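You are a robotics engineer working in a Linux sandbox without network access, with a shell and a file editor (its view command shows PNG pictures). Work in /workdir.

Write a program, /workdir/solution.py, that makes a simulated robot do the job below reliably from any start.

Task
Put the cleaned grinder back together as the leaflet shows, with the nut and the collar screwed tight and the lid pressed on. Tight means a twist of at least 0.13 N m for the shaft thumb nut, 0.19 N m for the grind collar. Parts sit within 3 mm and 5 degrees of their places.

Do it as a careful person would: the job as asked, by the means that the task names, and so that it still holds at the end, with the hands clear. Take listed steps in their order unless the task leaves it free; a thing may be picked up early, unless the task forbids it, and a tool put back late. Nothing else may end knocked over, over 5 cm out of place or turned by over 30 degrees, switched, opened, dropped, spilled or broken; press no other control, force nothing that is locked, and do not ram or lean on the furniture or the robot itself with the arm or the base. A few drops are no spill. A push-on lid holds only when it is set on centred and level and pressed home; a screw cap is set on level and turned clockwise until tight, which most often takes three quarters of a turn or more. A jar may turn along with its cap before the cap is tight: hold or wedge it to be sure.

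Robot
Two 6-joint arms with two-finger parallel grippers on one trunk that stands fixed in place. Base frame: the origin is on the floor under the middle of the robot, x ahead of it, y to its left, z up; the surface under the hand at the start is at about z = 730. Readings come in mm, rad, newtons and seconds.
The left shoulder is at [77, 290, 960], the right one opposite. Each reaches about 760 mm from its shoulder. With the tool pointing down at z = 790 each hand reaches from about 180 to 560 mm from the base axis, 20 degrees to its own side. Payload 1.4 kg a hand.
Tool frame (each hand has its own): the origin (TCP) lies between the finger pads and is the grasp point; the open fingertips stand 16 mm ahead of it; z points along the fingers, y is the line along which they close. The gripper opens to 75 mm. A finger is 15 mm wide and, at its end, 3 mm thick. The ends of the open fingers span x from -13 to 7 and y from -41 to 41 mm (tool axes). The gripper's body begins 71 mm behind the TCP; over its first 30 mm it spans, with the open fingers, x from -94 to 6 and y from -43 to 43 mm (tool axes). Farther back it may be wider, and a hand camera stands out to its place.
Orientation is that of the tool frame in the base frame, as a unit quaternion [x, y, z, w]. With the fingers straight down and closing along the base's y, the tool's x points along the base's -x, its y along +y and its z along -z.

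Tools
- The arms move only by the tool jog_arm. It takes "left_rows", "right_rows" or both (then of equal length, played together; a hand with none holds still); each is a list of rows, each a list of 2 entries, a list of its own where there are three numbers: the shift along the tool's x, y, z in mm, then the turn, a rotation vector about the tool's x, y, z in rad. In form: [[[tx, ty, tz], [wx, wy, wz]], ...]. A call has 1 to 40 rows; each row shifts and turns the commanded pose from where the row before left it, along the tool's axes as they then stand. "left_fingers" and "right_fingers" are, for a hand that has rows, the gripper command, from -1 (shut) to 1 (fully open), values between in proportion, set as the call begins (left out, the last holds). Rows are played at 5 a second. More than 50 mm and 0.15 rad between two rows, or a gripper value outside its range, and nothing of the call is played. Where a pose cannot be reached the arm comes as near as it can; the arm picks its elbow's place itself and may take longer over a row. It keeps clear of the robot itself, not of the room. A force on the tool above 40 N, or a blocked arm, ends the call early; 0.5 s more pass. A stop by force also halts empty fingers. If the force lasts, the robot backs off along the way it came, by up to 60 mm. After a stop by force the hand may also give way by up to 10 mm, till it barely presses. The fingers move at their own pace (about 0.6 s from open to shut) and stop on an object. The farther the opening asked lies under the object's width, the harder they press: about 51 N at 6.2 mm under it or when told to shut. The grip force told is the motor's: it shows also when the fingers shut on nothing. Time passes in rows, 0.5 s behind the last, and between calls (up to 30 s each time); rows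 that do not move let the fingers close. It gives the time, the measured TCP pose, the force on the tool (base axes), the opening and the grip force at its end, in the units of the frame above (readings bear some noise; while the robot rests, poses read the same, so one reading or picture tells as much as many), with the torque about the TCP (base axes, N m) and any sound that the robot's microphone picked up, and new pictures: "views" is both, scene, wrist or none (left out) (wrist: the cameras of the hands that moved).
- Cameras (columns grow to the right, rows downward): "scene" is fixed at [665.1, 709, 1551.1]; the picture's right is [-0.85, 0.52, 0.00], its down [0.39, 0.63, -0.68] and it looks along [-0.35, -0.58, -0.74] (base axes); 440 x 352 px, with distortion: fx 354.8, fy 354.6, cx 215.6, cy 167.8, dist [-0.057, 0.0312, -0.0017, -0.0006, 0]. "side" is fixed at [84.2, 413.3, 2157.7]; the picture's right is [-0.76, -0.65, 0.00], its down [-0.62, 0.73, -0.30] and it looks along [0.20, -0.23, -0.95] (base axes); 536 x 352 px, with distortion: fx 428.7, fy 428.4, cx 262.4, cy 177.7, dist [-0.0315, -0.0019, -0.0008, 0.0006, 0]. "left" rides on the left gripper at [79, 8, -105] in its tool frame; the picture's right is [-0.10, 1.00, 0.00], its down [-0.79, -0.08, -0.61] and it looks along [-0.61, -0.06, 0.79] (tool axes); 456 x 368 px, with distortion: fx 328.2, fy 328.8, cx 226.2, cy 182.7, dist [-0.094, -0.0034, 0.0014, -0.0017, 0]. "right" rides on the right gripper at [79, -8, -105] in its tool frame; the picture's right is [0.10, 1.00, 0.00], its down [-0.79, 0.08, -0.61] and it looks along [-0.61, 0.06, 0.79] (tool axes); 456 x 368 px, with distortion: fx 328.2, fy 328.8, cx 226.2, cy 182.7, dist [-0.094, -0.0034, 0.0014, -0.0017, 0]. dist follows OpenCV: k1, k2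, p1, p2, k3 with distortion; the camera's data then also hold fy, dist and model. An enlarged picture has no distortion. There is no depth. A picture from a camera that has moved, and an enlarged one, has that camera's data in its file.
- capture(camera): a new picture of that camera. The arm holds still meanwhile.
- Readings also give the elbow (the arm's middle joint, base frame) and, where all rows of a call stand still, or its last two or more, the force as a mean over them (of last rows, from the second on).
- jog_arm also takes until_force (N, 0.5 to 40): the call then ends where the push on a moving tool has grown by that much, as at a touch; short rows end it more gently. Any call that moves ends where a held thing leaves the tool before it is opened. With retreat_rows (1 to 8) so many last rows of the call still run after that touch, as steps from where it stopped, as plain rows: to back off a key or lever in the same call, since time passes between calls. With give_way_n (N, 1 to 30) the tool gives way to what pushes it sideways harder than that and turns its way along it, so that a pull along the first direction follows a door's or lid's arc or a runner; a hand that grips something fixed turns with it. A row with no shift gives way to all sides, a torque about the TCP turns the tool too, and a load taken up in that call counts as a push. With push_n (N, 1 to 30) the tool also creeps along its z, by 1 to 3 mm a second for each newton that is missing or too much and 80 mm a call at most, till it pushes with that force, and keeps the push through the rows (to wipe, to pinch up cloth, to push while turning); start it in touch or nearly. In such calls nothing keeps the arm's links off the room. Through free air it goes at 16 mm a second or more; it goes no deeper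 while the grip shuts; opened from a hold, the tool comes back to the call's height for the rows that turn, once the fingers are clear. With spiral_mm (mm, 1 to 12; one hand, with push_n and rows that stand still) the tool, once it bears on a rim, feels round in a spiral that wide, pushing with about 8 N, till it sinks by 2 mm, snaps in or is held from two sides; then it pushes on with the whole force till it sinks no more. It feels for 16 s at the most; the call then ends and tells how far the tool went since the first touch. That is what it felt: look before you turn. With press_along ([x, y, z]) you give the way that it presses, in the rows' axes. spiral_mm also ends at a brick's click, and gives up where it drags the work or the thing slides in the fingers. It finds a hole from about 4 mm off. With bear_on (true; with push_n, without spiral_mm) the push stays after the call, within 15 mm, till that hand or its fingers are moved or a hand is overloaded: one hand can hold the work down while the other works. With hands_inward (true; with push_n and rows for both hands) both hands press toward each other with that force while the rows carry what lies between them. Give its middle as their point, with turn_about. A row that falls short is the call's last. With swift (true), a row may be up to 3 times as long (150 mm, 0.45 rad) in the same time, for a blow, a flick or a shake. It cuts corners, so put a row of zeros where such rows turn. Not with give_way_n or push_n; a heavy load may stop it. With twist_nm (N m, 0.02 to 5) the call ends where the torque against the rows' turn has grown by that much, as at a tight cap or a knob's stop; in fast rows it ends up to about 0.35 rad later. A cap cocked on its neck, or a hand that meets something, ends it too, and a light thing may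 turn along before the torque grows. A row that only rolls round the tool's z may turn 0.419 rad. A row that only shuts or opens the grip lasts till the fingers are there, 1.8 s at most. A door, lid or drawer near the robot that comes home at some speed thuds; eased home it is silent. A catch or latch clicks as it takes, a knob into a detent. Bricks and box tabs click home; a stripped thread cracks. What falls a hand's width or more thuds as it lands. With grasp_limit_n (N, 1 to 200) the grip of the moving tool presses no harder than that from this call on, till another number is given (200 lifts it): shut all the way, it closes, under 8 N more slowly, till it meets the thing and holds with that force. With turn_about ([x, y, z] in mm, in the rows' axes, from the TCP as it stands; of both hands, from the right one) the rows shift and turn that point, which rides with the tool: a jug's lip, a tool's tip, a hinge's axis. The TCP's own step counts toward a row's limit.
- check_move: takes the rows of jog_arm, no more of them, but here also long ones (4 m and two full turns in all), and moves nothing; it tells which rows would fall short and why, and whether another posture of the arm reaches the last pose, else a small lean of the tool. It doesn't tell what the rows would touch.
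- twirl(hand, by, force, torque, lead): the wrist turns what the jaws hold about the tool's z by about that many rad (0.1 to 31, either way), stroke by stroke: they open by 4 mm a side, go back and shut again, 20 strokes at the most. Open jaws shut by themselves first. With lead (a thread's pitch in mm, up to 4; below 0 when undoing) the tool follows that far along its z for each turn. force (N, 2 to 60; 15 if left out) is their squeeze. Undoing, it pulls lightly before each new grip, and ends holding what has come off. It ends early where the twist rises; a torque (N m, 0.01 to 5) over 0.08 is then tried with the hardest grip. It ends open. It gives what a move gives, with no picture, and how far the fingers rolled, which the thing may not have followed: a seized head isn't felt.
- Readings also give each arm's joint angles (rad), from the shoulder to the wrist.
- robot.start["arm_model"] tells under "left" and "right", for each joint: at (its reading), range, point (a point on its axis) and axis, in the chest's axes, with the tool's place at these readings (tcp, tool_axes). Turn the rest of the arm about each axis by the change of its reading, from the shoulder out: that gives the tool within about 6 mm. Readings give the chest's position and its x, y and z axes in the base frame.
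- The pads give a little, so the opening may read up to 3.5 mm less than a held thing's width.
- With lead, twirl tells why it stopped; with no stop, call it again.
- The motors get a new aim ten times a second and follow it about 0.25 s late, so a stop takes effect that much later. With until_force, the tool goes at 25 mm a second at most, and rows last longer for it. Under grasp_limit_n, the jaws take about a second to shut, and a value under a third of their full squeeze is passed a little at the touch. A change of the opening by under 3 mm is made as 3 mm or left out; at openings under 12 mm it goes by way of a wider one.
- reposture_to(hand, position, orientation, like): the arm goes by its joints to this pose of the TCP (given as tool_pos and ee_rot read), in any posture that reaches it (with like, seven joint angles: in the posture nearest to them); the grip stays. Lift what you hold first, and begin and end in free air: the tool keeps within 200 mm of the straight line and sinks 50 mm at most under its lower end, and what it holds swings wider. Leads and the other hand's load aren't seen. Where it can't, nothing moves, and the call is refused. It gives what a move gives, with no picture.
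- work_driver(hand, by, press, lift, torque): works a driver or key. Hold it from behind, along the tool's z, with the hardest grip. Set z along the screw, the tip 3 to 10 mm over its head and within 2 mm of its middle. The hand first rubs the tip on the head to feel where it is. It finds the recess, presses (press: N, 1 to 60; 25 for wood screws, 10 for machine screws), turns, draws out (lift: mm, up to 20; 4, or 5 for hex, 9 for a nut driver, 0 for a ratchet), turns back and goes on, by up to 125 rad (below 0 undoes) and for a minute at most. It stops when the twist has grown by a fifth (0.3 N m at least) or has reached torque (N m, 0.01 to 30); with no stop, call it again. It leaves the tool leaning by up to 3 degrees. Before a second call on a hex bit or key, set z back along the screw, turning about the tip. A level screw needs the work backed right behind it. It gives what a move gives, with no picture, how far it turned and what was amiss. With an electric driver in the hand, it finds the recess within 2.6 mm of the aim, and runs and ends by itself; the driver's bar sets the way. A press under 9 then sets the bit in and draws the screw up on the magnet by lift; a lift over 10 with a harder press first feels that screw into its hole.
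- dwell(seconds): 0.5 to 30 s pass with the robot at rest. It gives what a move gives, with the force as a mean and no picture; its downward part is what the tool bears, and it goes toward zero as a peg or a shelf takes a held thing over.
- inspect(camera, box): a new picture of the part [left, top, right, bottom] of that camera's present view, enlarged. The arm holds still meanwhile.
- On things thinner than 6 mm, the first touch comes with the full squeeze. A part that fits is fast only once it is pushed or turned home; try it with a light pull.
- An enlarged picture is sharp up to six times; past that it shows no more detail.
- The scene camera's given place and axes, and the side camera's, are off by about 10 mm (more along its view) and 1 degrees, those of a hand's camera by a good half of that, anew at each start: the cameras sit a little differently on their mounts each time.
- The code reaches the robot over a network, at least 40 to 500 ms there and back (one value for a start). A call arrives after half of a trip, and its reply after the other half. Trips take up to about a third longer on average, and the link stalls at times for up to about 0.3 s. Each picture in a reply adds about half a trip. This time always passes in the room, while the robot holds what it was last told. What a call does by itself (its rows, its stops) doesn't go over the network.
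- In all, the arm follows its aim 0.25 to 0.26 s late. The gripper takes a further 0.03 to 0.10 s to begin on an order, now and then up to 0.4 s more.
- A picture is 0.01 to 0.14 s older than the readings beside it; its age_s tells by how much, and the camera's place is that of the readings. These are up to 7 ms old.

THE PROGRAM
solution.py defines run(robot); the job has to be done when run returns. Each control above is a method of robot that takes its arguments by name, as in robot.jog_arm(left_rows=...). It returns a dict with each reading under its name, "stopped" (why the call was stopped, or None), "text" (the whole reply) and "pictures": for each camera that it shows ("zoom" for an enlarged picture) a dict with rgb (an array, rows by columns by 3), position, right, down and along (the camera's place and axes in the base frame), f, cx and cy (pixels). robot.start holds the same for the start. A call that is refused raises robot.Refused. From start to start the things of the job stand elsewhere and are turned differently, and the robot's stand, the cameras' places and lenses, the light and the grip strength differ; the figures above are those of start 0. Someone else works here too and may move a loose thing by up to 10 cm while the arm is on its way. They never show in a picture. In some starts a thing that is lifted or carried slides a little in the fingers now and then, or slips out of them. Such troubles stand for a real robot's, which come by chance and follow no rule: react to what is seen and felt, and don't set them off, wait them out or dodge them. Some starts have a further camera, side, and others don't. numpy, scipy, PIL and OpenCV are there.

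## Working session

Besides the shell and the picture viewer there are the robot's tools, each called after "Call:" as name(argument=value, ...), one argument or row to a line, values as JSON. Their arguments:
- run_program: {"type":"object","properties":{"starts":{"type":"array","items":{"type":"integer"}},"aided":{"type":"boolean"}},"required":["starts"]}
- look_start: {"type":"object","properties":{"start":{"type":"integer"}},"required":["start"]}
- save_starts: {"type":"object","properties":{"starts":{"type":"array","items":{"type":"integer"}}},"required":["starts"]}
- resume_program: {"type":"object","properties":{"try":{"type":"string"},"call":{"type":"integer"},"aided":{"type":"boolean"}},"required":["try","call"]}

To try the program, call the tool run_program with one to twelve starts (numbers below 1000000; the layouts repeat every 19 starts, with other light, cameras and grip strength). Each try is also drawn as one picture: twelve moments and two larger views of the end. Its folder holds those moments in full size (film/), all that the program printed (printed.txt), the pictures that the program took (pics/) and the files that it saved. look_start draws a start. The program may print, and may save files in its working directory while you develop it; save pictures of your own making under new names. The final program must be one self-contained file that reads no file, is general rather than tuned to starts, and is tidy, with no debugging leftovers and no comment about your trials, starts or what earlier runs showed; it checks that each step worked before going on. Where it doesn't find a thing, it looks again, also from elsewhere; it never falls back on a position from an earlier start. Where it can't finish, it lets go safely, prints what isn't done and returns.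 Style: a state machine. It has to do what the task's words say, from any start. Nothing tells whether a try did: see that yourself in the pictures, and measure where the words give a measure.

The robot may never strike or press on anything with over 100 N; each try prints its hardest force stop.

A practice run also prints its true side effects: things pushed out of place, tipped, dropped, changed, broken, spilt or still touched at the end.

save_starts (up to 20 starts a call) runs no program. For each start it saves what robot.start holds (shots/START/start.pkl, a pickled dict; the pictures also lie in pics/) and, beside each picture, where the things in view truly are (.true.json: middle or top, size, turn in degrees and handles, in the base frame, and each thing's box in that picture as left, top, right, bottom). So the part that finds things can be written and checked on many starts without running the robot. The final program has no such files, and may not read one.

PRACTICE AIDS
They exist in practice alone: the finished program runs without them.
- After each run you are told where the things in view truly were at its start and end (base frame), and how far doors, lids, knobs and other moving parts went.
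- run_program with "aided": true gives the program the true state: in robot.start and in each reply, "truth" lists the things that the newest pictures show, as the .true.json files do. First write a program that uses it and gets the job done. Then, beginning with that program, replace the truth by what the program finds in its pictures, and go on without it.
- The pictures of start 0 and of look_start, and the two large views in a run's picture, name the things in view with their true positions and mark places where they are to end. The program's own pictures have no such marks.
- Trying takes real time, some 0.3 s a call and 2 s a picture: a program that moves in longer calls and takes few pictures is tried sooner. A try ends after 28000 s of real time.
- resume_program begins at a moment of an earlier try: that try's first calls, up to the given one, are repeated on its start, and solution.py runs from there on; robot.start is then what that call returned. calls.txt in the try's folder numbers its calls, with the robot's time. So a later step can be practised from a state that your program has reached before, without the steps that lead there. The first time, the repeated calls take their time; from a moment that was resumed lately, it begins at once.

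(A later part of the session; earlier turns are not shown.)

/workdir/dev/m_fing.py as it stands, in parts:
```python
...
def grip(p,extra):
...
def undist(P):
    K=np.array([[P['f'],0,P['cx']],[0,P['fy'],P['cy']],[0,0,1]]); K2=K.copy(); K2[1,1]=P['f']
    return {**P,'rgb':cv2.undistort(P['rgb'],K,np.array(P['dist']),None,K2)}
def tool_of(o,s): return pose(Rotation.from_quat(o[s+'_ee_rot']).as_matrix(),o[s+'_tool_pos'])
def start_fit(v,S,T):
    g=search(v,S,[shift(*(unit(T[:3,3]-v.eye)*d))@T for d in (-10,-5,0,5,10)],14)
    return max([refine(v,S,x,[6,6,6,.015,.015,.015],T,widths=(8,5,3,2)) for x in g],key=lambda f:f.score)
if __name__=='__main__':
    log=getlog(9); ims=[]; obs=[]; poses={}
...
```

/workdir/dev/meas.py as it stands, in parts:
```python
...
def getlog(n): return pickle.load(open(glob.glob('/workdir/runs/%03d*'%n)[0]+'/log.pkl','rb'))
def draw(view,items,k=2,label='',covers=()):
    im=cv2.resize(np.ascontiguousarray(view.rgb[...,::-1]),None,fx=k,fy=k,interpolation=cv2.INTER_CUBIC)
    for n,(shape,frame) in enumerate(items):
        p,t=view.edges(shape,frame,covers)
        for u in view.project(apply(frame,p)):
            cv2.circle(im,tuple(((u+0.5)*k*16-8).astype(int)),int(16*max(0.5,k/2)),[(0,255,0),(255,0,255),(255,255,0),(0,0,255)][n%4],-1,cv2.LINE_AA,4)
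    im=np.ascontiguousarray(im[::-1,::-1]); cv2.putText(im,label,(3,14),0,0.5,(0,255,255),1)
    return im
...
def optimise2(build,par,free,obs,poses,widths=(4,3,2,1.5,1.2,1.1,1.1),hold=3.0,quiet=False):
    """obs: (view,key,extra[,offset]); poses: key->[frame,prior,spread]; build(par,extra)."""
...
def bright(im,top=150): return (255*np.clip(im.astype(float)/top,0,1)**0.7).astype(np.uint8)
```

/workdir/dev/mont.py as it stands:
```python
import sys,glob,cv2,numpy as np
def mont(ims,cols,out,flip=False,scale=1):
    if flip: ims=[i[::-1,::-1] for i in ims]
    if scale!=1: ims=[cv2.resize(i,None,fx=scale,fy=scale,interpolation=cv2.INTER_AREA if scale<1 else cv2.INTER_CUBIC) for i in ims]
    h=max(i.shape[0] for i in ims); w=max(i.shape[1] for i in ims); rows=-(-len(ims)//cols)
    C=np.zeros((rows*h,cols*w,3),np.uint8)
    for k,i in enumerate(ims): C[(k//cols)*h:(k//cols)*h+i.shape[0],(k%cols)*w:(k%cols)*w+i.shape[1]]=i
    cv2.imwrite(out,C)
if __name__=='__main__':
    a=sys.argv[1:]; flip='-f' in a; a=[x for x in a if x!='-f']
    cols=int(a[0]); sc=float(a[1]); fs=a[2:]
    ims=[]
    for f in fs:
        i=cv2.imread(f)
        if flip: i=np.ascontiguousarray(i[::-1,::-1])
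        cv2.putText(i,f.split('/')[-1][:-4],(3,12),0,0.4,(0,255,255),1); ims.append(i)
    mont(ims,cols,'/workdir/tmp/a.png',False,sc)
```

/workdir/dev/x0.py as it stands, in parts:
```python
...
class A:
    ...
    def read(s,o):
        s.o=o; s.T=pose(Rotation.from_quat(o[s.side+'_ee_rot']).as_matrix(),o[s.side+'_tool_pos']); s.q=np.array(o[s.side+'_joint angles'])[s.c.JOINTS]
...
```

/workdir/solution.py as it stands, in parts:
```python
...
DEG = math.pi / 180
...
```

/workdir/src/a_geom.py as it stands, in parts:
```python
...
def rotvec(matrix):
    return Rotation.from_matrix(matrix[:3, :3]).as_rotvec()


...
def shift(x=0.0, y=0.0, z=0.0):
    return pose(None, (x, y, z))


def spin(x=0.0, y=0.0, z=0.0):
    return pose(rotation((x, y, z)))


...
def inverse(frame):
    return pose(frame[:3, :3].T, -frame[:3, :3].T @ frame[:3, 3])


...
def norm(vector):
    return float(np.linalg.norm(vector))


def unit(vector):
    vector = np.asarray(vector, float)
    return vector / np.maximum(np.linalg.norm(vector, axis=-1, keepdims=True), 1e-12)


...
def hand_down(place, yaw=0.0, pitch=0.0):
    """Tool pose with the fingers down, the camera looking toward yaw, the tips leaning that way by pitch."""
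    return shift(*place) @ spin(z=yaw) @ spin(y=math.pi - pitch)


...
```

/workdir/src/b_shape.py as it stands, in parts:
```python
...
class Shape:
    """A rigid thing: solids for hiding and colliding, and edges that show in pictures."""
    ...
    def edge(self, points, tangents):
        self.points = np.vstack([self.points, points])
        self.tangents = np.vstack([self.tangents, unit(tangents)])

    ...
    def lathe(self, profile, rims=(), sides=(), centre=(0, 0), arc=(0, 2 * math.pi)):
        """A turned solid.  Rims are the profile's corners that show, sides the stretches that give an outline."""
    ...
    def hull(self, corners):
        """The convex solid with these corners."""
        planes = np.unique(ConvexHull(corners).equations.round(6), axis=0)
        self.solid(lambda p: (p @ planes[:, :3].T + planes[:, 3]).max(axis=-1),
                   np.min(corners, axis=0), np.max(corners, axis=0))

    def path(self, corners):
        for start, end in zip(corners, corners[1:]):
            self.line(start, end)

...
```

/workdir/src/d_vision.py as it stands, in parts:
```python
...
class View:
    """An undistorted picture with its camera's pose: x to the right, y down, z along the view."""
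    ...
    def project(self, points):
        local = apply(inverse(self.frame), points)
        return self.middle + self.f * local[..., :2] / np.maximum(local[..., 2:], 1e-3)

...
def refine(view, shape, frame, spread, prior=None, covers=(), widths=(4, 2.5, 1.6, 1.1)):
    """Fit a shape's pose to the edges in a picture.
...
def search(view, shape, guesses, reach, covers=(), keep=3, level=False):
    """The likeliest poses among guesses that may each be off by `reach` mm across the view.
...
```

View /workdir/tmp/a.png

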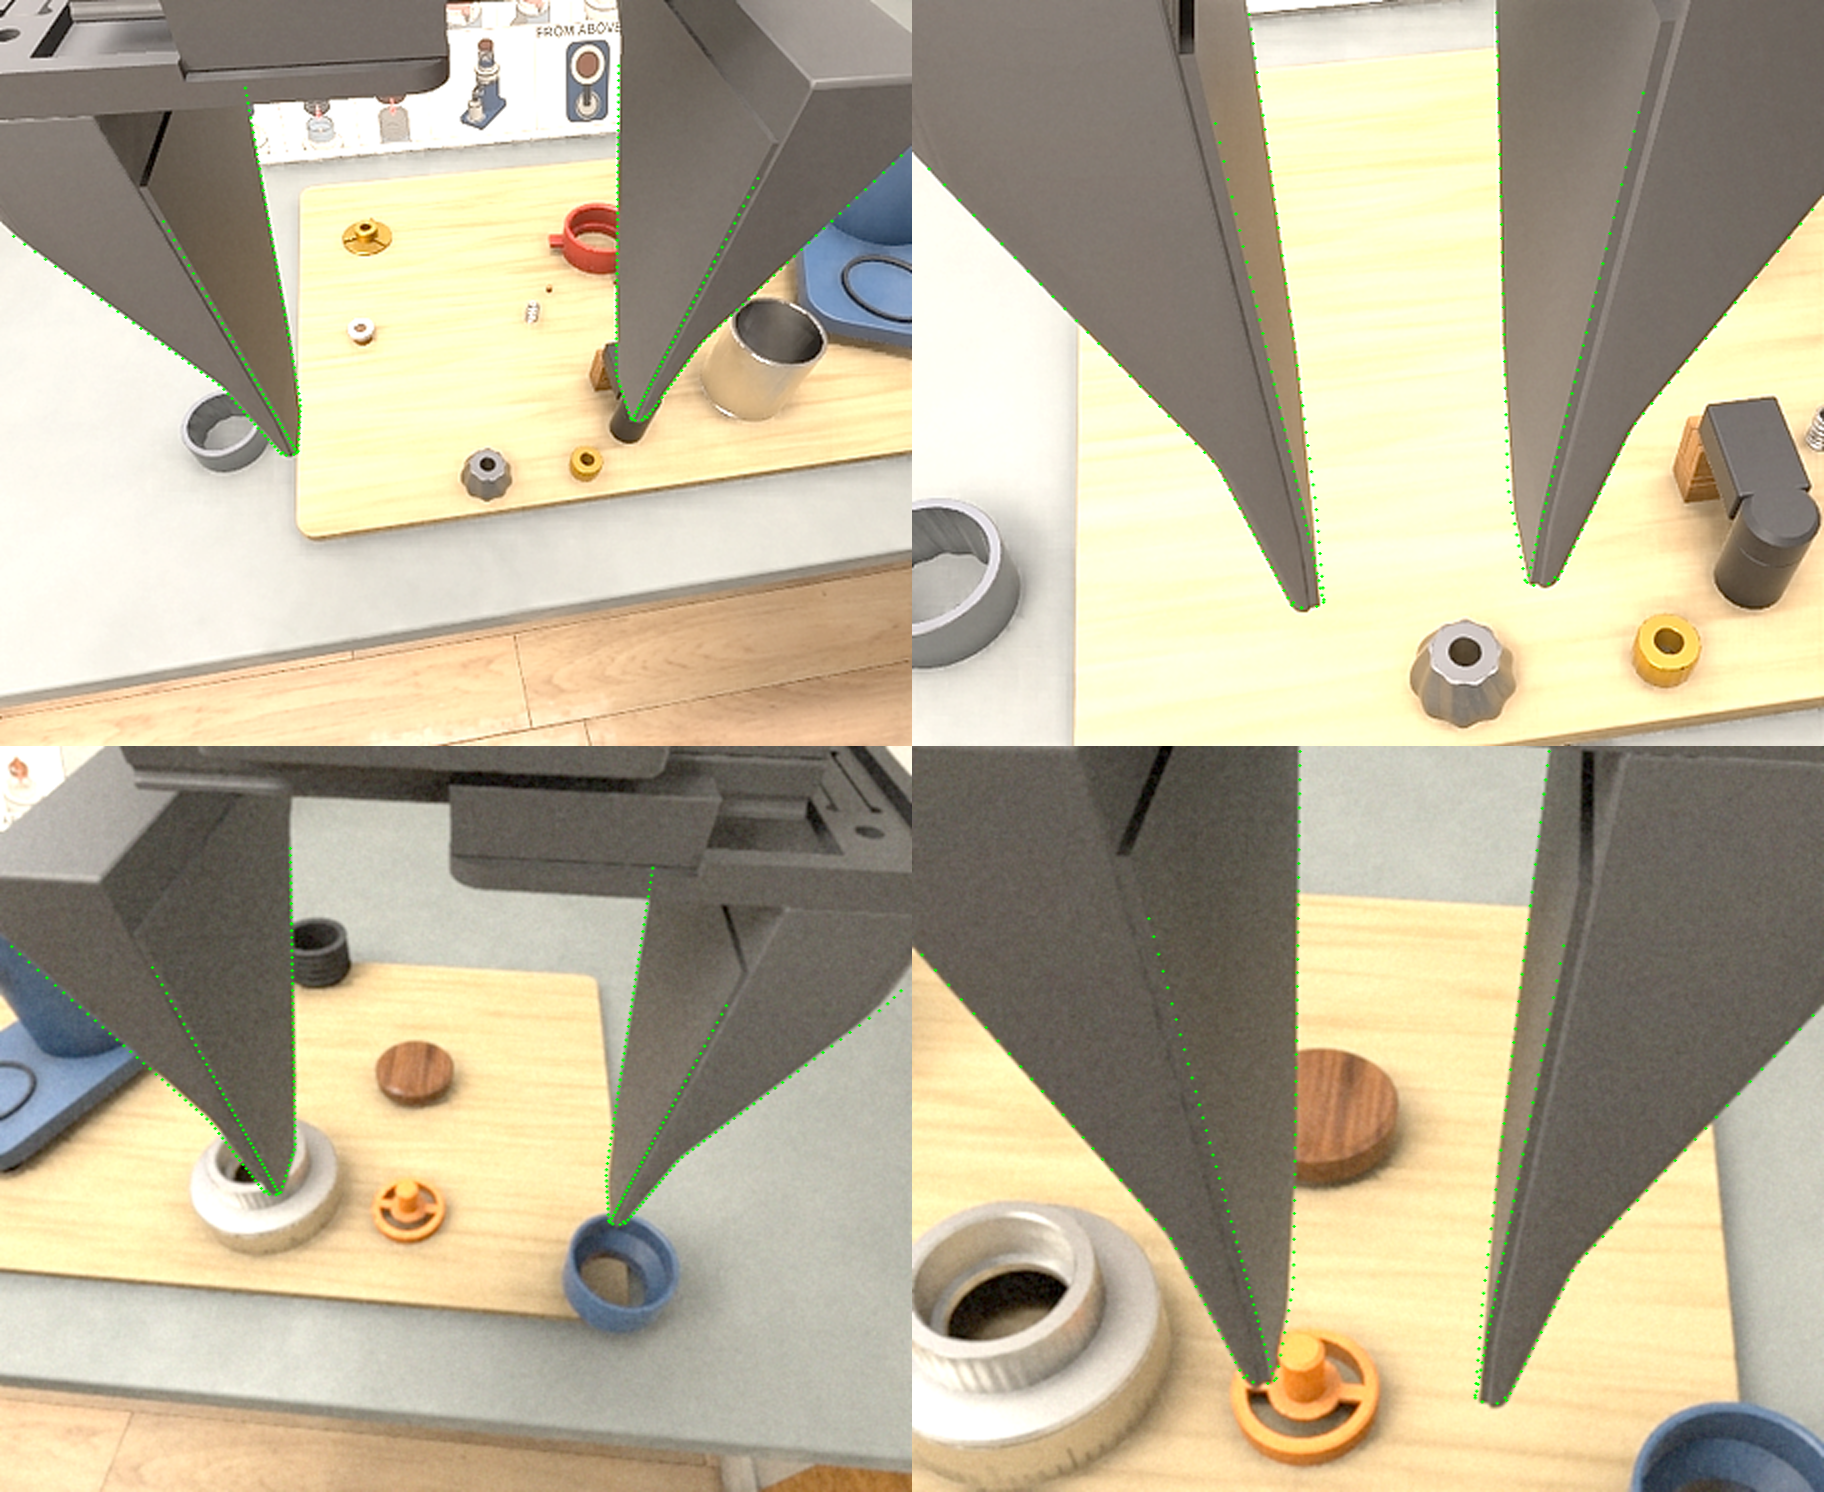

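```bash
cd /workdir; cat > dev/m_fing2.py <<'E'
exec(open('/workdir/dev/m_fing.py').read().split("if __name__")[0])
par,poses=pickle.load(open('tmp/fing1.pkl','rb'))
log=getlog(9); obs=[]
for i in list(range(0,8))+list(range(32,40)):
    e=log[i]; v=View(e['pic']); v.frame=inverse(e['T'])@v.told
    obs.append((v,e['side'],(e['gap'],1)))
S=grip(par,(75.0,1)); rows=[]
for n in range(19):
    d=pickle.load(open(f'shots/{n}/start.pkl','rb'))
    for s in ('left','right'):
        v=View(undist(d['pictures'][s])); v.frame=inverse(tool_of(d,s))@v.told
        f=start_fit(v,S,shift(2,0,-5)); f=refine(v,S,f.frame,[6,6,6,.015,.015,.015],shift(2,0,-5))
        print(n,s,d[s+'_finger_gap'],v.eye,round(f.score,2),f.frame[:3,3],rotvec(f.frame)/DEG)
        if f.score>0.55: obs.append((v,(n,s),(75.0,1))); poses[n,s]=[f.frame,np.eye(4),[5,5,5,.012,.012,.012]]
pickle.dump((par,poses,obs),open('tmp/fing2.pkl','wb'))
E
time python3 dev/m_fing2.py
```

```text
0 left 75.0 [  80.31    7.55 -105.61] 0.8 [-7.96  5.6  -5.77] [ 0.27 -0.92  0.48]
0 right 75.0 [  79.61   -7.29 -103.9 ] 0.78 [ 5.5   5.31 -3.69] [ 0.57 -0.59  0.35]
1 left 74.9 [  78.94    8.75 -105.25] 0.78 [ -0.01   5.87 -14.47] [-0.42 -0.82  0.45]
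1 right 74.9 [  78.81   -7.48 -103.89] 0.75 [-7.5  -5.12 -0.27] [ 0.26 -1.15  0.38]
2 left 75.0 [  78.43    7.15 -105.55] 0.8 [-11.41   0.47  -2.48] [-0.17 -1.08  0.26]
2 right 75.0 [  79.34   -8.04 -103.53] 0.78 [-9.77 -1.06  2.92] [ 0.   -1.    0.34]
3 left 75.1 [  80.2     8.38 -106.03] 0.81 [-7.34 -1.8   0.75] [-0.37 -0.62  0.03]
3 right 75.1 [  78.84   -7.45 -103.8 ] 0.74 [-1.26 -8.55 -5.35] [-0.06 -1.29 -0.71]
4 left 75.1 [  78.79    6.94 -105.61] 0.84 [ -0.17  -0.31 -10.05] [ 0.67 -1.33 -0.07]
4 right 75.1 [  79.57   -7.99 -104.06] 0.79 [ 3.95  2.95 -3.61] [ 0.16 -0.28  0.23]
5 left 75.1 [  78.83    6.71 -105.73] 0.79 [-9.79  1.76  4.34] [-0.31 -0.13  0.51]
5 right 75.1 [  80.14   -7.96 -103.87] 0.78 [-10.16   0.4    5.18] [ 0.67 -0.87  0.44]
6 left 75.0 [  79.89    6.9  -105.96] 0.78 [  6.02  -0.14 -13.3 ] [-0.13 -1.06  0.02]
6 right 75.0 [  79.73   -7.41 -103.84] 0.76 [-11.99  -0.32   8.66] [ 0.16 -0.27 -0.32]
7 left 75.2 [  80.33    7.42 -105.37] 0.82 [-4.55 -4.61 -1.98] [ 0.31 -1.05  0.66]
7 right 75.2 [  79.64   -6.9  -104.24] 0.82 [-6.95  2.73  1.4 ] [ 0.24 -0.01 -0.02]
8 left 74.9 [  79.93    8.23 -105.96] 0.76 [ 0.74  8.1  -4.2 ] [-0.43 -0.76 -0.56]
8 right 74.9 [  78.92   -7.33 -103.77] 0.75 [-8.97  5.35 -0.  ] [ 0.13 -0.77  0.02]
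9 left 75.0 [  79.97    7.32 -105.57] 0.82 [ -2.16   3.97 -12.46] [ 0.4  -1.15  0.26]
9 right 75.0 [  79.6    -7.62 -104.27] 0.78 [-1.23 -0.15  1.7 ] [ 0.13 -0.73  0.2 ]
10 left 75.0 [  79.94    8.36 -105.76] 0.81 [ -3.03   2.09 -11.42] [ 0.35 -0.48  0.64]
10 right 75.0 [  78.91   -7.04 -103.96] 0.8 [-2.44  4.06  1.99] [ 0.35 -0.05 -0.03]
11 left 75.0 [  79.61    8.61 -105.61] 0.83 [-0.39  2.64  0.56] [ 0.08 -0.57  0.74]
11 right 75.0 [  79.33   -7.45 -103.96] 0.76 [ 0.05 -0.85 -4.35] [ 0.34 -0.59  0.15]
12 left 75.1 [  79.79    8.38 -105.59] 0.81 [  5.17   4.52 -10.34] [-0.17 -0.98 -0.53]
12 right 75.1 [  79.09   -7.01 -103.69] 0.75 [-10.1    2.06   7.55] [ 0.14 -0.21 -0.41]
13 left 75.0 [  78.51    6.66 -105.99] 0.83 [-7.56  0.14 -2.88] [-0.15 -1.02  0.63]
13 right 75.0 [  79.66   -8.14 -103.66] 0.82 [ 1.76 -4.08 -4.82] [ 0.92 -0.82  0.78]
14 left 75.0 [  79.45    8.66 -105.67] 0.8 [ 0.14  4.11 -7.65] [ 0.15 -0.56 -0.44]
14 right 75.0 [  79.06   -7.45 -103.51] 0.72 [-6.29 -3.73 10.01] [ 0.25 -0.08 -0.85]
15 left 74.9 [  78.81    8.82 -105.89] 0.81 [-10.88  -0.05   1.25] [ 0.1  -0.04  0.93]
15 right 74.9 [  78.36   -7.45 -103.61] 0.69 [-6.65 -6.07 -0.5 ] [ 0.36 -1.34 -0.24]
16 left 75.0 [  79.87    9.34 -105.33] 0.8 [ 6.07 -1.91 -4.8 ] [ 0.21 -1.11 -0.21]
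16 right 75.0 [  79.12   -7.69 -103.1 ] 0.78 [-1.85 -6.96  5.8 ] [ 0.22 -0.82  0.5 ]
17 left 75.0 [  78.91    9.11 -106.02] 0.73 [-3.77 -0.04 -7.49] [ 0.34 -1.16  0.98]
17 right 75.0 [  78.35   -7.51 -103.85] 0.77 [ 0.04 -7.62 -2.22] [ 0.51 -0.89 -0.53]
18 left 75.0 [  78.09    7.44 -105.71] 0.82 [  6.79   1.49 -17.49] [ 0.46 -1.24  0.87]
18 right 75.0 [  78.84   -8.23 -103.8 ] 0.83 [-4.69  1.61 -1.78] [ 0.11 -1.37  0.69]
real	0m5.977s
user	0m5.660s
sys	0m0.567s
```

```bash
cd /workdir; cat > dev/m_fing3.py <<'E'
exec(open('/workdir/dev/m_fing.py').read().split("if __name__")[0])
def grip(p,extra):
    gap,own=extra
    S=Shape(1.5); z0=p['z0']
    fx=lambda z:p['f0']+(p['f1']-p['f0'])*(16-z)/77
    iy=lambda z:p['i0']+(p['i1']-p['i0'])*(16-z)/77
    bx=lambda z:p['b0']+(p['b1']-p['b0'])*(16-z)/50
    for s in (1,-1):
        Y=lambda x,t,z:(x,s*(gap/2+t),z)
        def level(z,t,u,b=None,d=0): 
            b=bx(z) if b is None else b
            return [Y(fx(z),iy(z),z),Y(fx(z)+d,t,z),Y(b,u,z),Y(b,iy(z)+p['ib']*(fx(z)-b)/50,z)]
        lv=[level(z0,p['t0'],p['t0'],None,p['d0']),level(p['z1'],p['t1'],p['u1'],None,p['d1']),level(-34,p['t1']+(p['t2']-p['t1'])*(-34-p['z1'])/(p['z2']-p['z1']),p['u2'],None,p['d1']+(p['d2']-p['d1'])*(-34-p['z1'])/(p['z2']-p['z1'])),level(p['z2'],p['t2'],p['u3'],p['b3'],p['d2']),level(p['z3'],p['t3'],p['u3'],-85,p['d3'])]
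        for a,b in zip(lv,lv[1:]): S.hull(a+b)
        S.path([l[1] for l in lv])
        S.path([l[3] for l in lv[:3]])
        if not own:
            S.path([l[0] for l in lv[:4]]); S.path([l[2] for l in lv[:3]])
            S.path(lv[0]+lv[0][:1])
        else:
            for k in (0.3,0.7): S.edge([np.array(lv[0][0])*k+np.array(lv[0][1])*(1-k)+(p['e'],0,0)]*3,[(0,1,0)]*3)
    S.box((-94,9),(-60,60),(-101,-68),shown=False)
    return S
if __name__=='__main__':
    par,poses,obs=pickle.load(open('tmp/fing2.pkl','rb')); par.update(z0=16,d0=0,e=0,d3=0,t3=26)
    for k in ('z0','z1','z2','z3'): par[k]-=3
    for k in ('f0','f1','b0','b1'): par[k]-=3
    for k in poses: poses[k][0]=poses[k][0]@shift(3,0,3)
    log=getlog(9)
    free='z0 f0 f1 i1 ib b0 b1 t0 z1 t1 z2 t2 t3 d1 d2 d3 i0'.split()
    par=optimise2(grip,par,free,obs,poses,widths=(4,3,3,2,2,1.5,1.2,1.1,1.1),hold=5)
    A=np.array([np.r_[p[0][:3,3],rotvec(p[0])/DEG] for p in poses.values()]); print(A.mean(0),A.std(0))
    ims=[]; S=grip(par,(75.1,0)); TL=shift(350,150,975)
    for i,yaw in ((43,0),(45,45),(47,-45)):
        e=log[i]; v=View(e['pic']); g=[hand_down((350,150,975),y*DEG) for y in range(-90,91,5)]
        g=search(v,S,g,40); f=max([refine(v,S,x,[30,30,30,.1,.1,.1],widths=(10,6,4,3,2)) for x in g],key=lambda f:f.score); print(f.score,f.frame[:3,3])
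        obs.append((v,i,(75.1,0))); poses[i]=[f.frame,f.frame,[30,30,30,.1,.1,.1]]
    par=optimise2(grip,par,free+['u1','u2'],obs,poses,widths=(4,3,3,2,2,1.5,1.2,1.1,1.1),hold=5)
    pickle.dump((par,poses,obs),open('tmp/fing3.pkl','wb'))
    for j in (5,13,-3,-2,-1,20):
        v,k,x=obs[j]; v.rgb=bright(v.rgb); ims.append(draw(v,[(grip(par,x),poses[k][0])],1.5))
    mont(ims,3,'tmp/a.png')
E
time python3 dev/m_fing3.py
```

```text
scores [0.87 0.72 0.84 0.79 0.88 0.86 0.89 0.85 0.79 0.72 0.82 0.78 0.85 0.88 0.89 0.85 0.91 0.91 0.94 0.89 0.95 0.91 0.93 0.92 0.93 0.89 0.87 0.87 0.94 0.87 0.93 0.91 0.89 0.91 0.95 0.92 0.95 0.91 0.9
 0.89 0.95 0.89 0.93 0.93 0.94 0.89 0.9  0.88 0.93 0.9  0.85 0.9  0.91 0.95]
z0=15.34(0.77) f0=6.69(0.77) f1=8.76(2.86) i1=3.35(4.25) ib=0.14(2.59) b0=-2.81(1.02) b1=-48.74(1.03) t0=2.84(0.05) z1=-11.42(0.76) t1=7.64(0.05) z2=-52.09(0.77) t2=24.35(0.08) t3=23.52(0.14) d1=-0.68(0.99) d2=-1.44(2.48) d3=1.12(3.19) i0=-0.61(0.50)
[ 0.16  0.2  -0.09  0.07 -0.   -0.09] [5.43 3.87 6.34 0.33 0.41 0.32]
0.8766394123117247 [351.44 123.58 957.06]
0.7192543527802113 [385.31 165.89 955.68]
0.6035071181240222 [334.8  192.15 956.94]
scores [0.87 0.72 0.84 0.79 0.88 0.86 0.89 0.85 0.79 0.72 0.82 0.78 0.85 0.88 0.89 0.85 0.91 0.91 0.95 0.89 0.95 0.91 0.93 0.92 0.93 0.89 0.87 0.87 0.94 0.87 0.93 0.92 0.89 0.91 0.95 0.92 0.95 0.91 0.91
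 0.89 0.95 0.89 0.93 0.93 0.94 0.89 0.9  0.88 0.94 0.9  0.85 0.9  0.91 0.95 0.81 0.66 0.5 ]
z0=15.19(0.76) f0=6.90(0.76) f1=8.09(0.81) i1=4.20(4.09) ib=-0.38(2.52) b0=-2.56(1.02) b1=-48.50(1.02) t0=2.82(0.04) z1=-11.56(0.76) t1=7.61(0.05) z2=-52.09(0.77) t2=24.40(0.08) t3=23.42(0.13) d1=-0.36(0.11) d2=-0.81(0.26) d3=2.26(0.39) i0=-0.53(0.48) u1=6.63(4.38) u2=14.11(4.80)
real	0m13.363s
user	0m23.560s
sys	0m1.181s
```

View /workdir/tmp/a.png

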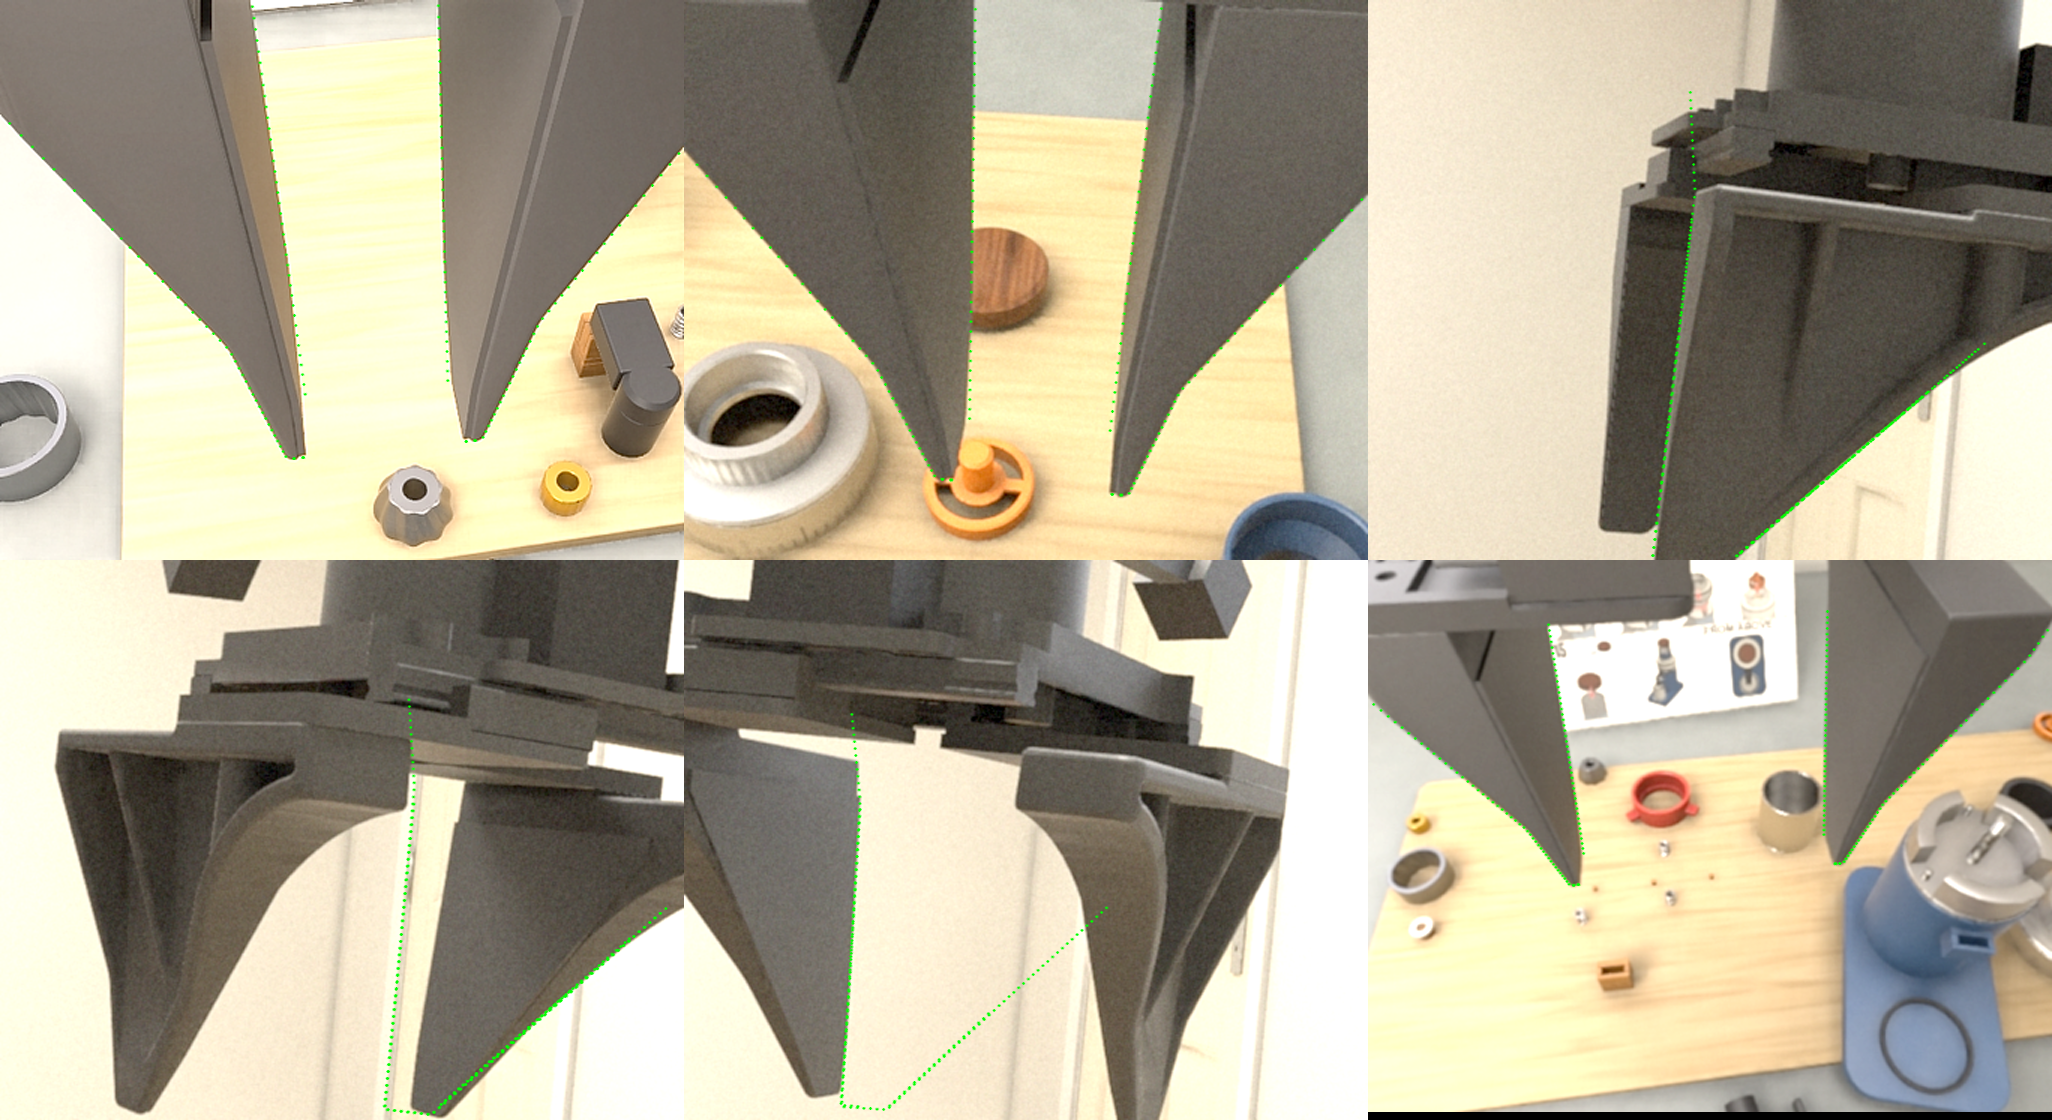

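```bash
cd /workdir; cat > dev/m_fing4.py <<'E'
exec(open('/workdir/dev/m_fing3.py').read().split("\nif __name__")[0])
par,poses,obs=pickle.load(open('tmp/fing3.pkl','rb')); obs=obs[:-3]
for k in (43,45,47): del poses[k]
for k in ('z0','z1','z2','z3'): par[k]+=0.8
for k in poses: poses[k][0]=poses[k][0]@shift(0,0,-0.8)
par.update(z0=16,f0=7,f1=8.5,i0=-0.5,ib=0,d1=-.5,d2=-1,d3=-1,i1=3.4,b0=-3.5)
free='i1 i0 b0 b1 t0 z1 t1 z2 t2 t3 d1 d2'.split()
par=optimise2(grip,par,free,obs,poses,widths=(3,2,2,1.5,1.2,1.1,1.1),hold=5)
A=np.array([np.r_[p[0][:3,3],rotvec(p[0])/DEG] for p in poses.values()]); print(A.mean(0),A.std(0)); print({k:round(float(v),2) for k,v in par.items()})
A=np.array([np.r_[(inverse(o[0].frame)@inverse(poses[o[1]][0])@o[0].frame)[:3,3],rotvec(inverse(o[0].frame)@inverse(poses[o[1]][0])@o[0].frame)/DEG] for o in obs[16:]]); print('cam frame',A.mean(0),A.std(0))
for s in (0,1): print(np.mean([o[0].frame for o in obs[16+s::2]],axis=0))
pickle.dump((par,poses,obs),open('tmp/fing4.pkl','wb'))
E
python3 dev/m_fing4.py
cat > dev/m_parts.py <<'E'
exec(open('/workdir/dev/meas.py').read())
def L(prof,rims=None,sides=()):
    def b(p,extra=None):
        S=Shape(1.0); P=[tuple(p[c] if isinstance(c,str) else c for c in pt) for pt in prof]
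        S.lathe(P,rims=[i for i,q in enumerate(P) if q[0]] if rims is None else rims,sides=sides); return S
    return b
def carrier(p,extra=None):
    S=L([('r2',0),('ro',0),('ro','zc'),('rc',24),('rd',24),('ri','zd'),('ri','zs'),('r2','zs')],sides=(1,))(p)
    for k,a in enumerate((0,120,240)): S.box((p['ro']-0.5,p['rl']),(-p['w%d'%k],p['w%d'%k]),(p['l0'],p['l1']),spin(z=a*DEG))
    return S
def sweeper(p,extra=None):
    S=L([('ri',0),(19.5,0),(19.5,'t'),('rh','t'),('rh',12),('ri',12)],sides=(3,))(p)
    for a in (0,120,240): S.box((p['rh'],p['rl']),(-p['w'],p['w']),(p['t'],p['h']),spin(z=a*DEG))
    return S
def guard(p,extra=None):
    S=L([('ri',0),(21.5,0),(21.5,'t'),('ri','t')])(p)
    S.lathe([(0,0),(p['rh'],0),(p['rh'],p['t']),(p['rs'],p['t']),(p['rs'],p['zc']),(p['rc'],30),(0,30)],rims=(1,2,3,4,5),sides=(3,))
    for a in (0,180): S.box((p['rh'],p['ri']),(-p['w'],p['w']),(0,p['t']),spin(z=a*DEG))
    return S
M={'catch cup':(L([(0,0),(26.5,0),(26.5,'zc'),('rc',58),('ri',58),('ri','zf'),(0,'zf')],sides=(1,)),dict(zc=57.3,rc=25.8,ri=24,zf=3),[(8,1),(8,3)]),
'red burr carrier':(carrier,dict(r2=21,ro=28.5,zc=23,rc=27.5,rd=25,ri=24,zd=23,zs=8,rl=38.5,w0=6,w1=6,w2=6,l0=12,l1=17),[(8,5),(8,7)]),
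'ring burr':(L([('rb',0),(23.5,0),(23.5,'zc'),('rc',22),('ri',22)],rims=(1,2,3,4),sides=(1,)),dict(rb=17,zc=21.5,rc=23,ri=20),[(8,9),(8,11)]),
'white spacer':(L([('ri',0),(8,0),(8,'zc'),('rc',4),('rd',4),('ri','zc')],sides=(1,)),dict(ri=4.3,zc=3.3,rc=7.3,rd=5),[(8,13),(8,15)]),
'cone burr':(L([('ri',0),('rb',0),('rb','zb'),('rt',17),('ri',17)],sides=(2,)),dict(ri=4.3,rb=14.3,zb=2,rt=9),[(8,17),(8,19)]),
'shaft thumb nut':(L([('ri',0),(9,0),(9,'zc'),('rc',12),('ri',12)],sides=(1,)),dict(ri=4.3,zc=11.4,rc=8.4),[(8,21),(8,23)]),
'brass sweeper':(sweeper,dict(ri=4.3,t=2.5,rh=8.5,rl=19,w=1,h=5),[(8,25),(9,11),(9,13)]),
'carrier spring':(L([('ri',0),(4.5,0),(4.5,14),('ri',14)],sides=(1,)),dict(ri=3),[(9,15),(9,17)]),
'grind collar':(L([(40.5,0),(43.5,0),(43.5,'zc'),('rc','z1'),('rn','z1'),('rn',45),('ri',45),('ri','zs'),('r2','zs'),('r2','z2'),(40.5,'z2')],sides=(1,4)),dict(zc=26,rc=42.5,z1=27,rn=26,ri=21.8,zs=35,r2=18,z2=24),[(8,77),(8,79),(9,59)]),
'orange bean guard':(guard,dict(ri=17.5,t=6,rh=10.5,rs=6,zc=28.5,rc=4.5,w=2),[(9,51),(9,53)]),
'blue hopper':(L([('r2',0),(28.5,0),(28.5,'zc'),('rc',36),('ri',36),('ri','z1'),('r1','z2'),('r1','z3'),('r2','z3')],sides=(1,)),dict(r2=26,zc=35.3,rc=28,ri=26,z1=26,r1=19,z2=16,z3=11),[(8,83),(9,55),(9,57)]),
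'rubber bellows':(L([('ri',0),('rb',0),('rb','zb'),('r1','zb'),('r1','z1'),(28,'z1'),(28,38),('ri',38)],rims=(0,1,5,6,7),sides=(3,)),dict(ri=22.5,rb=25,zb=7,r1=27.5,z1=32),[(8,87),(8,89)]),
}
if __name__=='__main__':
    logs={8:getlog(8),9:getlog(9)}; ims=[]; out={}
    for name in (sys.argv[1:] or M):
        b,par,pics=M[name]; S=b(par); obs=[]; poses={}
        for n,i in pics:
            e=logs[n][i]; v=View(e['pic'])
            ts=[t for t in logs[n][i-1]['truth']+e['truth'] if t['name']==name]; t=min(ts,key=lambda t:norm(v.project(np.array(t['centre']))-v.size/2))
            F=shift(*t['centre'])@shift(z=-t['size'][2]/2); yaws=range(0,360,10) if name in ('red burr carrier','brass sweeper','orange bean guard') else [0]
            g=search(v,S,[shift(*(unit(F[:3,3]-v.eye)*d))@F@spin(z=y*DEG) for d in (-20,-10,0,10,20) for y in yaws],30,keep=5)
            f=max([refine(v,S,x,[20,20,20,.05,.05,.2],widths=(8,5,3,2)) for x in g],key=lambda f:f.score)
            obs.append((v,(n,i),None)); poses[n,i]=[f.frame,f.frame,[20,20,20,.05,.05,.2]]
        print(name); par=optimise2(b,par,list(par),obs,poses,widths=(8,6,5,4,3,2,2,1.5),hold=2); out[name]=par
        for v,k,x in obs: ims.append(draw(v,[(b(par),poses[k][0])],1))
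    mont(ims,5,'tmp/a.png',False,0.85)
E
time python3 dev/m_parts.py
```

```text
scores [0.87 0.73 0.83 0.78 0.89 0.86 0.9  0.84 0.79 0.73 0.81 0.78 0.86 0.88 0.88 0.83 0.91 0.91 0.95 0.88 0.94 0.9  0.93 0.92 0.93 0.89 0.87 0.87 0.94 0.87 0.92 0.92 0.89 0.91 0.95 0.91 0.95 0.9  0.9
 0.89 0.94 0.89 0.93 0.93 0.94 0.88 0.9  0.87 0.93 0.9  0.85 0.89 0.91 0.95]
i1=3.67(0.08) i0=-0.57(0.04) b0=-3.27(0.29) b1=-49.58(0.35) t0=2.80(0.04) z1=-10.55(0.23) t1=7.65(0.05) z2=-52.38(0.24) t2=24.59(0.09) t3=24.03(0.12) d1=-0.69(0.13) d2=-1.08(0.18)
[ 0.01  0.2  -0.94  0.07 -0.19 -0.08] [5.42 3.86 6.32 0.33 0.4  0.32]
{'f0': 7.0, 'f1': 8.5, 'i0': -0.57, 'i1': 3.67, 'ib': 0.0, 'b0': -3.27, 'b1': -49.58, 'b3': -70.0, 't0': 2.8, 'z1': -10.55, 't1': 7.65, 'u1': 6.63, 'u2': 14.11, 'u3': 21.0, 'z2': -52.38, 't2': 24.59, 'z3': -70.2, 't3': 24.03, 'd1': -0.69, 'd2': -1.08, 'd3': -1.0, 'z0': 16.0, 'd0': 0.0, 'e': 0.0}
cam frame [-0.1  -0.16  0.51  0.18  0.01  0.09] [3.61 3.27 7.65 0.39 0.34 0.29]
[[  -0.1    -0.79   -0.61   79.4 ]
 [   1.     -0.08   -0.06    7.93]
 [   0.     -0.61    0.79 -105.7 ]
 [   0.      0.      0.      1.  ]]
[[   0.1    -0.79   -0.61   79.21]
 [   1.      0.08    0.06   -7.55]
 [   0.     -0.61    0.79 -103.81]
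 [   0.      0.      0.      1.  ]]
catch cup
scores [0.72 0.78]
zc=58.04(0.05) rc=26.47(0.03) ri=24.34(0.03) zf=3.41(0.18)
red burr carrier
scores [0.77 0.77]
r2=21.28(0.08) ro=28.99(0.13) zc=23.84(0.06) rc=28.99(0.13) rd=26.15(0.11) ri=24.95(0.11) zd=22.73(0.06) zs=6.92(0.08) rl=39.36(0.17) w0=5.02(0.05) w1=5.46(0.07) w2=5.46(0.06) l0=9.20(0.17) l1=12.74(0.08)
ring burr
scores [0.82 0.77]
rb=17.00(2.00) zc=22.00(0.05) rc=23.48(0.02) ri=20.29(0.02)
white spacer
scores [0.82 0.67]
ri=4.29(0.02) zc=3.86(0.05) rc=8.02(0.02) rd=4.26(0.03)
cone burr
scores [0.44 0.49]
ri=4.25(0.06) rb=14.47(0.16) zb=0.27(0.12) rt=9.22(0.12)
shaft thumb nut
scores [0.73 0.7 ]
ri=4.31(0.02) zc=12.04(0.05) rc=8.94(0.02)
brass sweeper
scores [0.82 0.79 0.77]
ri=4.55(0.03) t=2.65(0.03) rh=8.65(0.02) rl=19.21(0.04) w=0.83(0.02) h=5.33(0.04)
carrier spring
scores [0.71 0.72]
ri=3.06(0.03)
grind collar
scores [0.65 0.69 0.65]
zc=24.72(0.06) rc=43.47(0.03) z1=26.34(0.04) rn=27.74(0.03) ri=22.23(0.03) zs=27.98(0.07) r2=18.40(0.04) z2=24.60(0.13)
orange bean guard
scores [0.58 0.59]
ri=17.65(0.03) t=6.13(0.08) rh=10.84(0.03) rs=6.23(0.02) zc=27.10(0.13) rc=4.51(0.11) w=1.63(0.06)
blue hopper
scores [0.7  0.74 0.74]
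r2=26.83(0.08) zc=36.23(0.03) rc=28.52(0.02) ri=25.80(0.02) z1=27.34(0.09) r1=18.70(0.04) z2=11.71(0.07) z3=11.71(0.07)
rubber bellows
scores [0.82 0.81]
ri=22.50(0.02) rb=24.13(0.07) zb=7.00(2.00) r1=27.79(0.03) z1=29.80(0.09)
real	0m16.365s
user	0m16.510s
sys	0m0.216s
```

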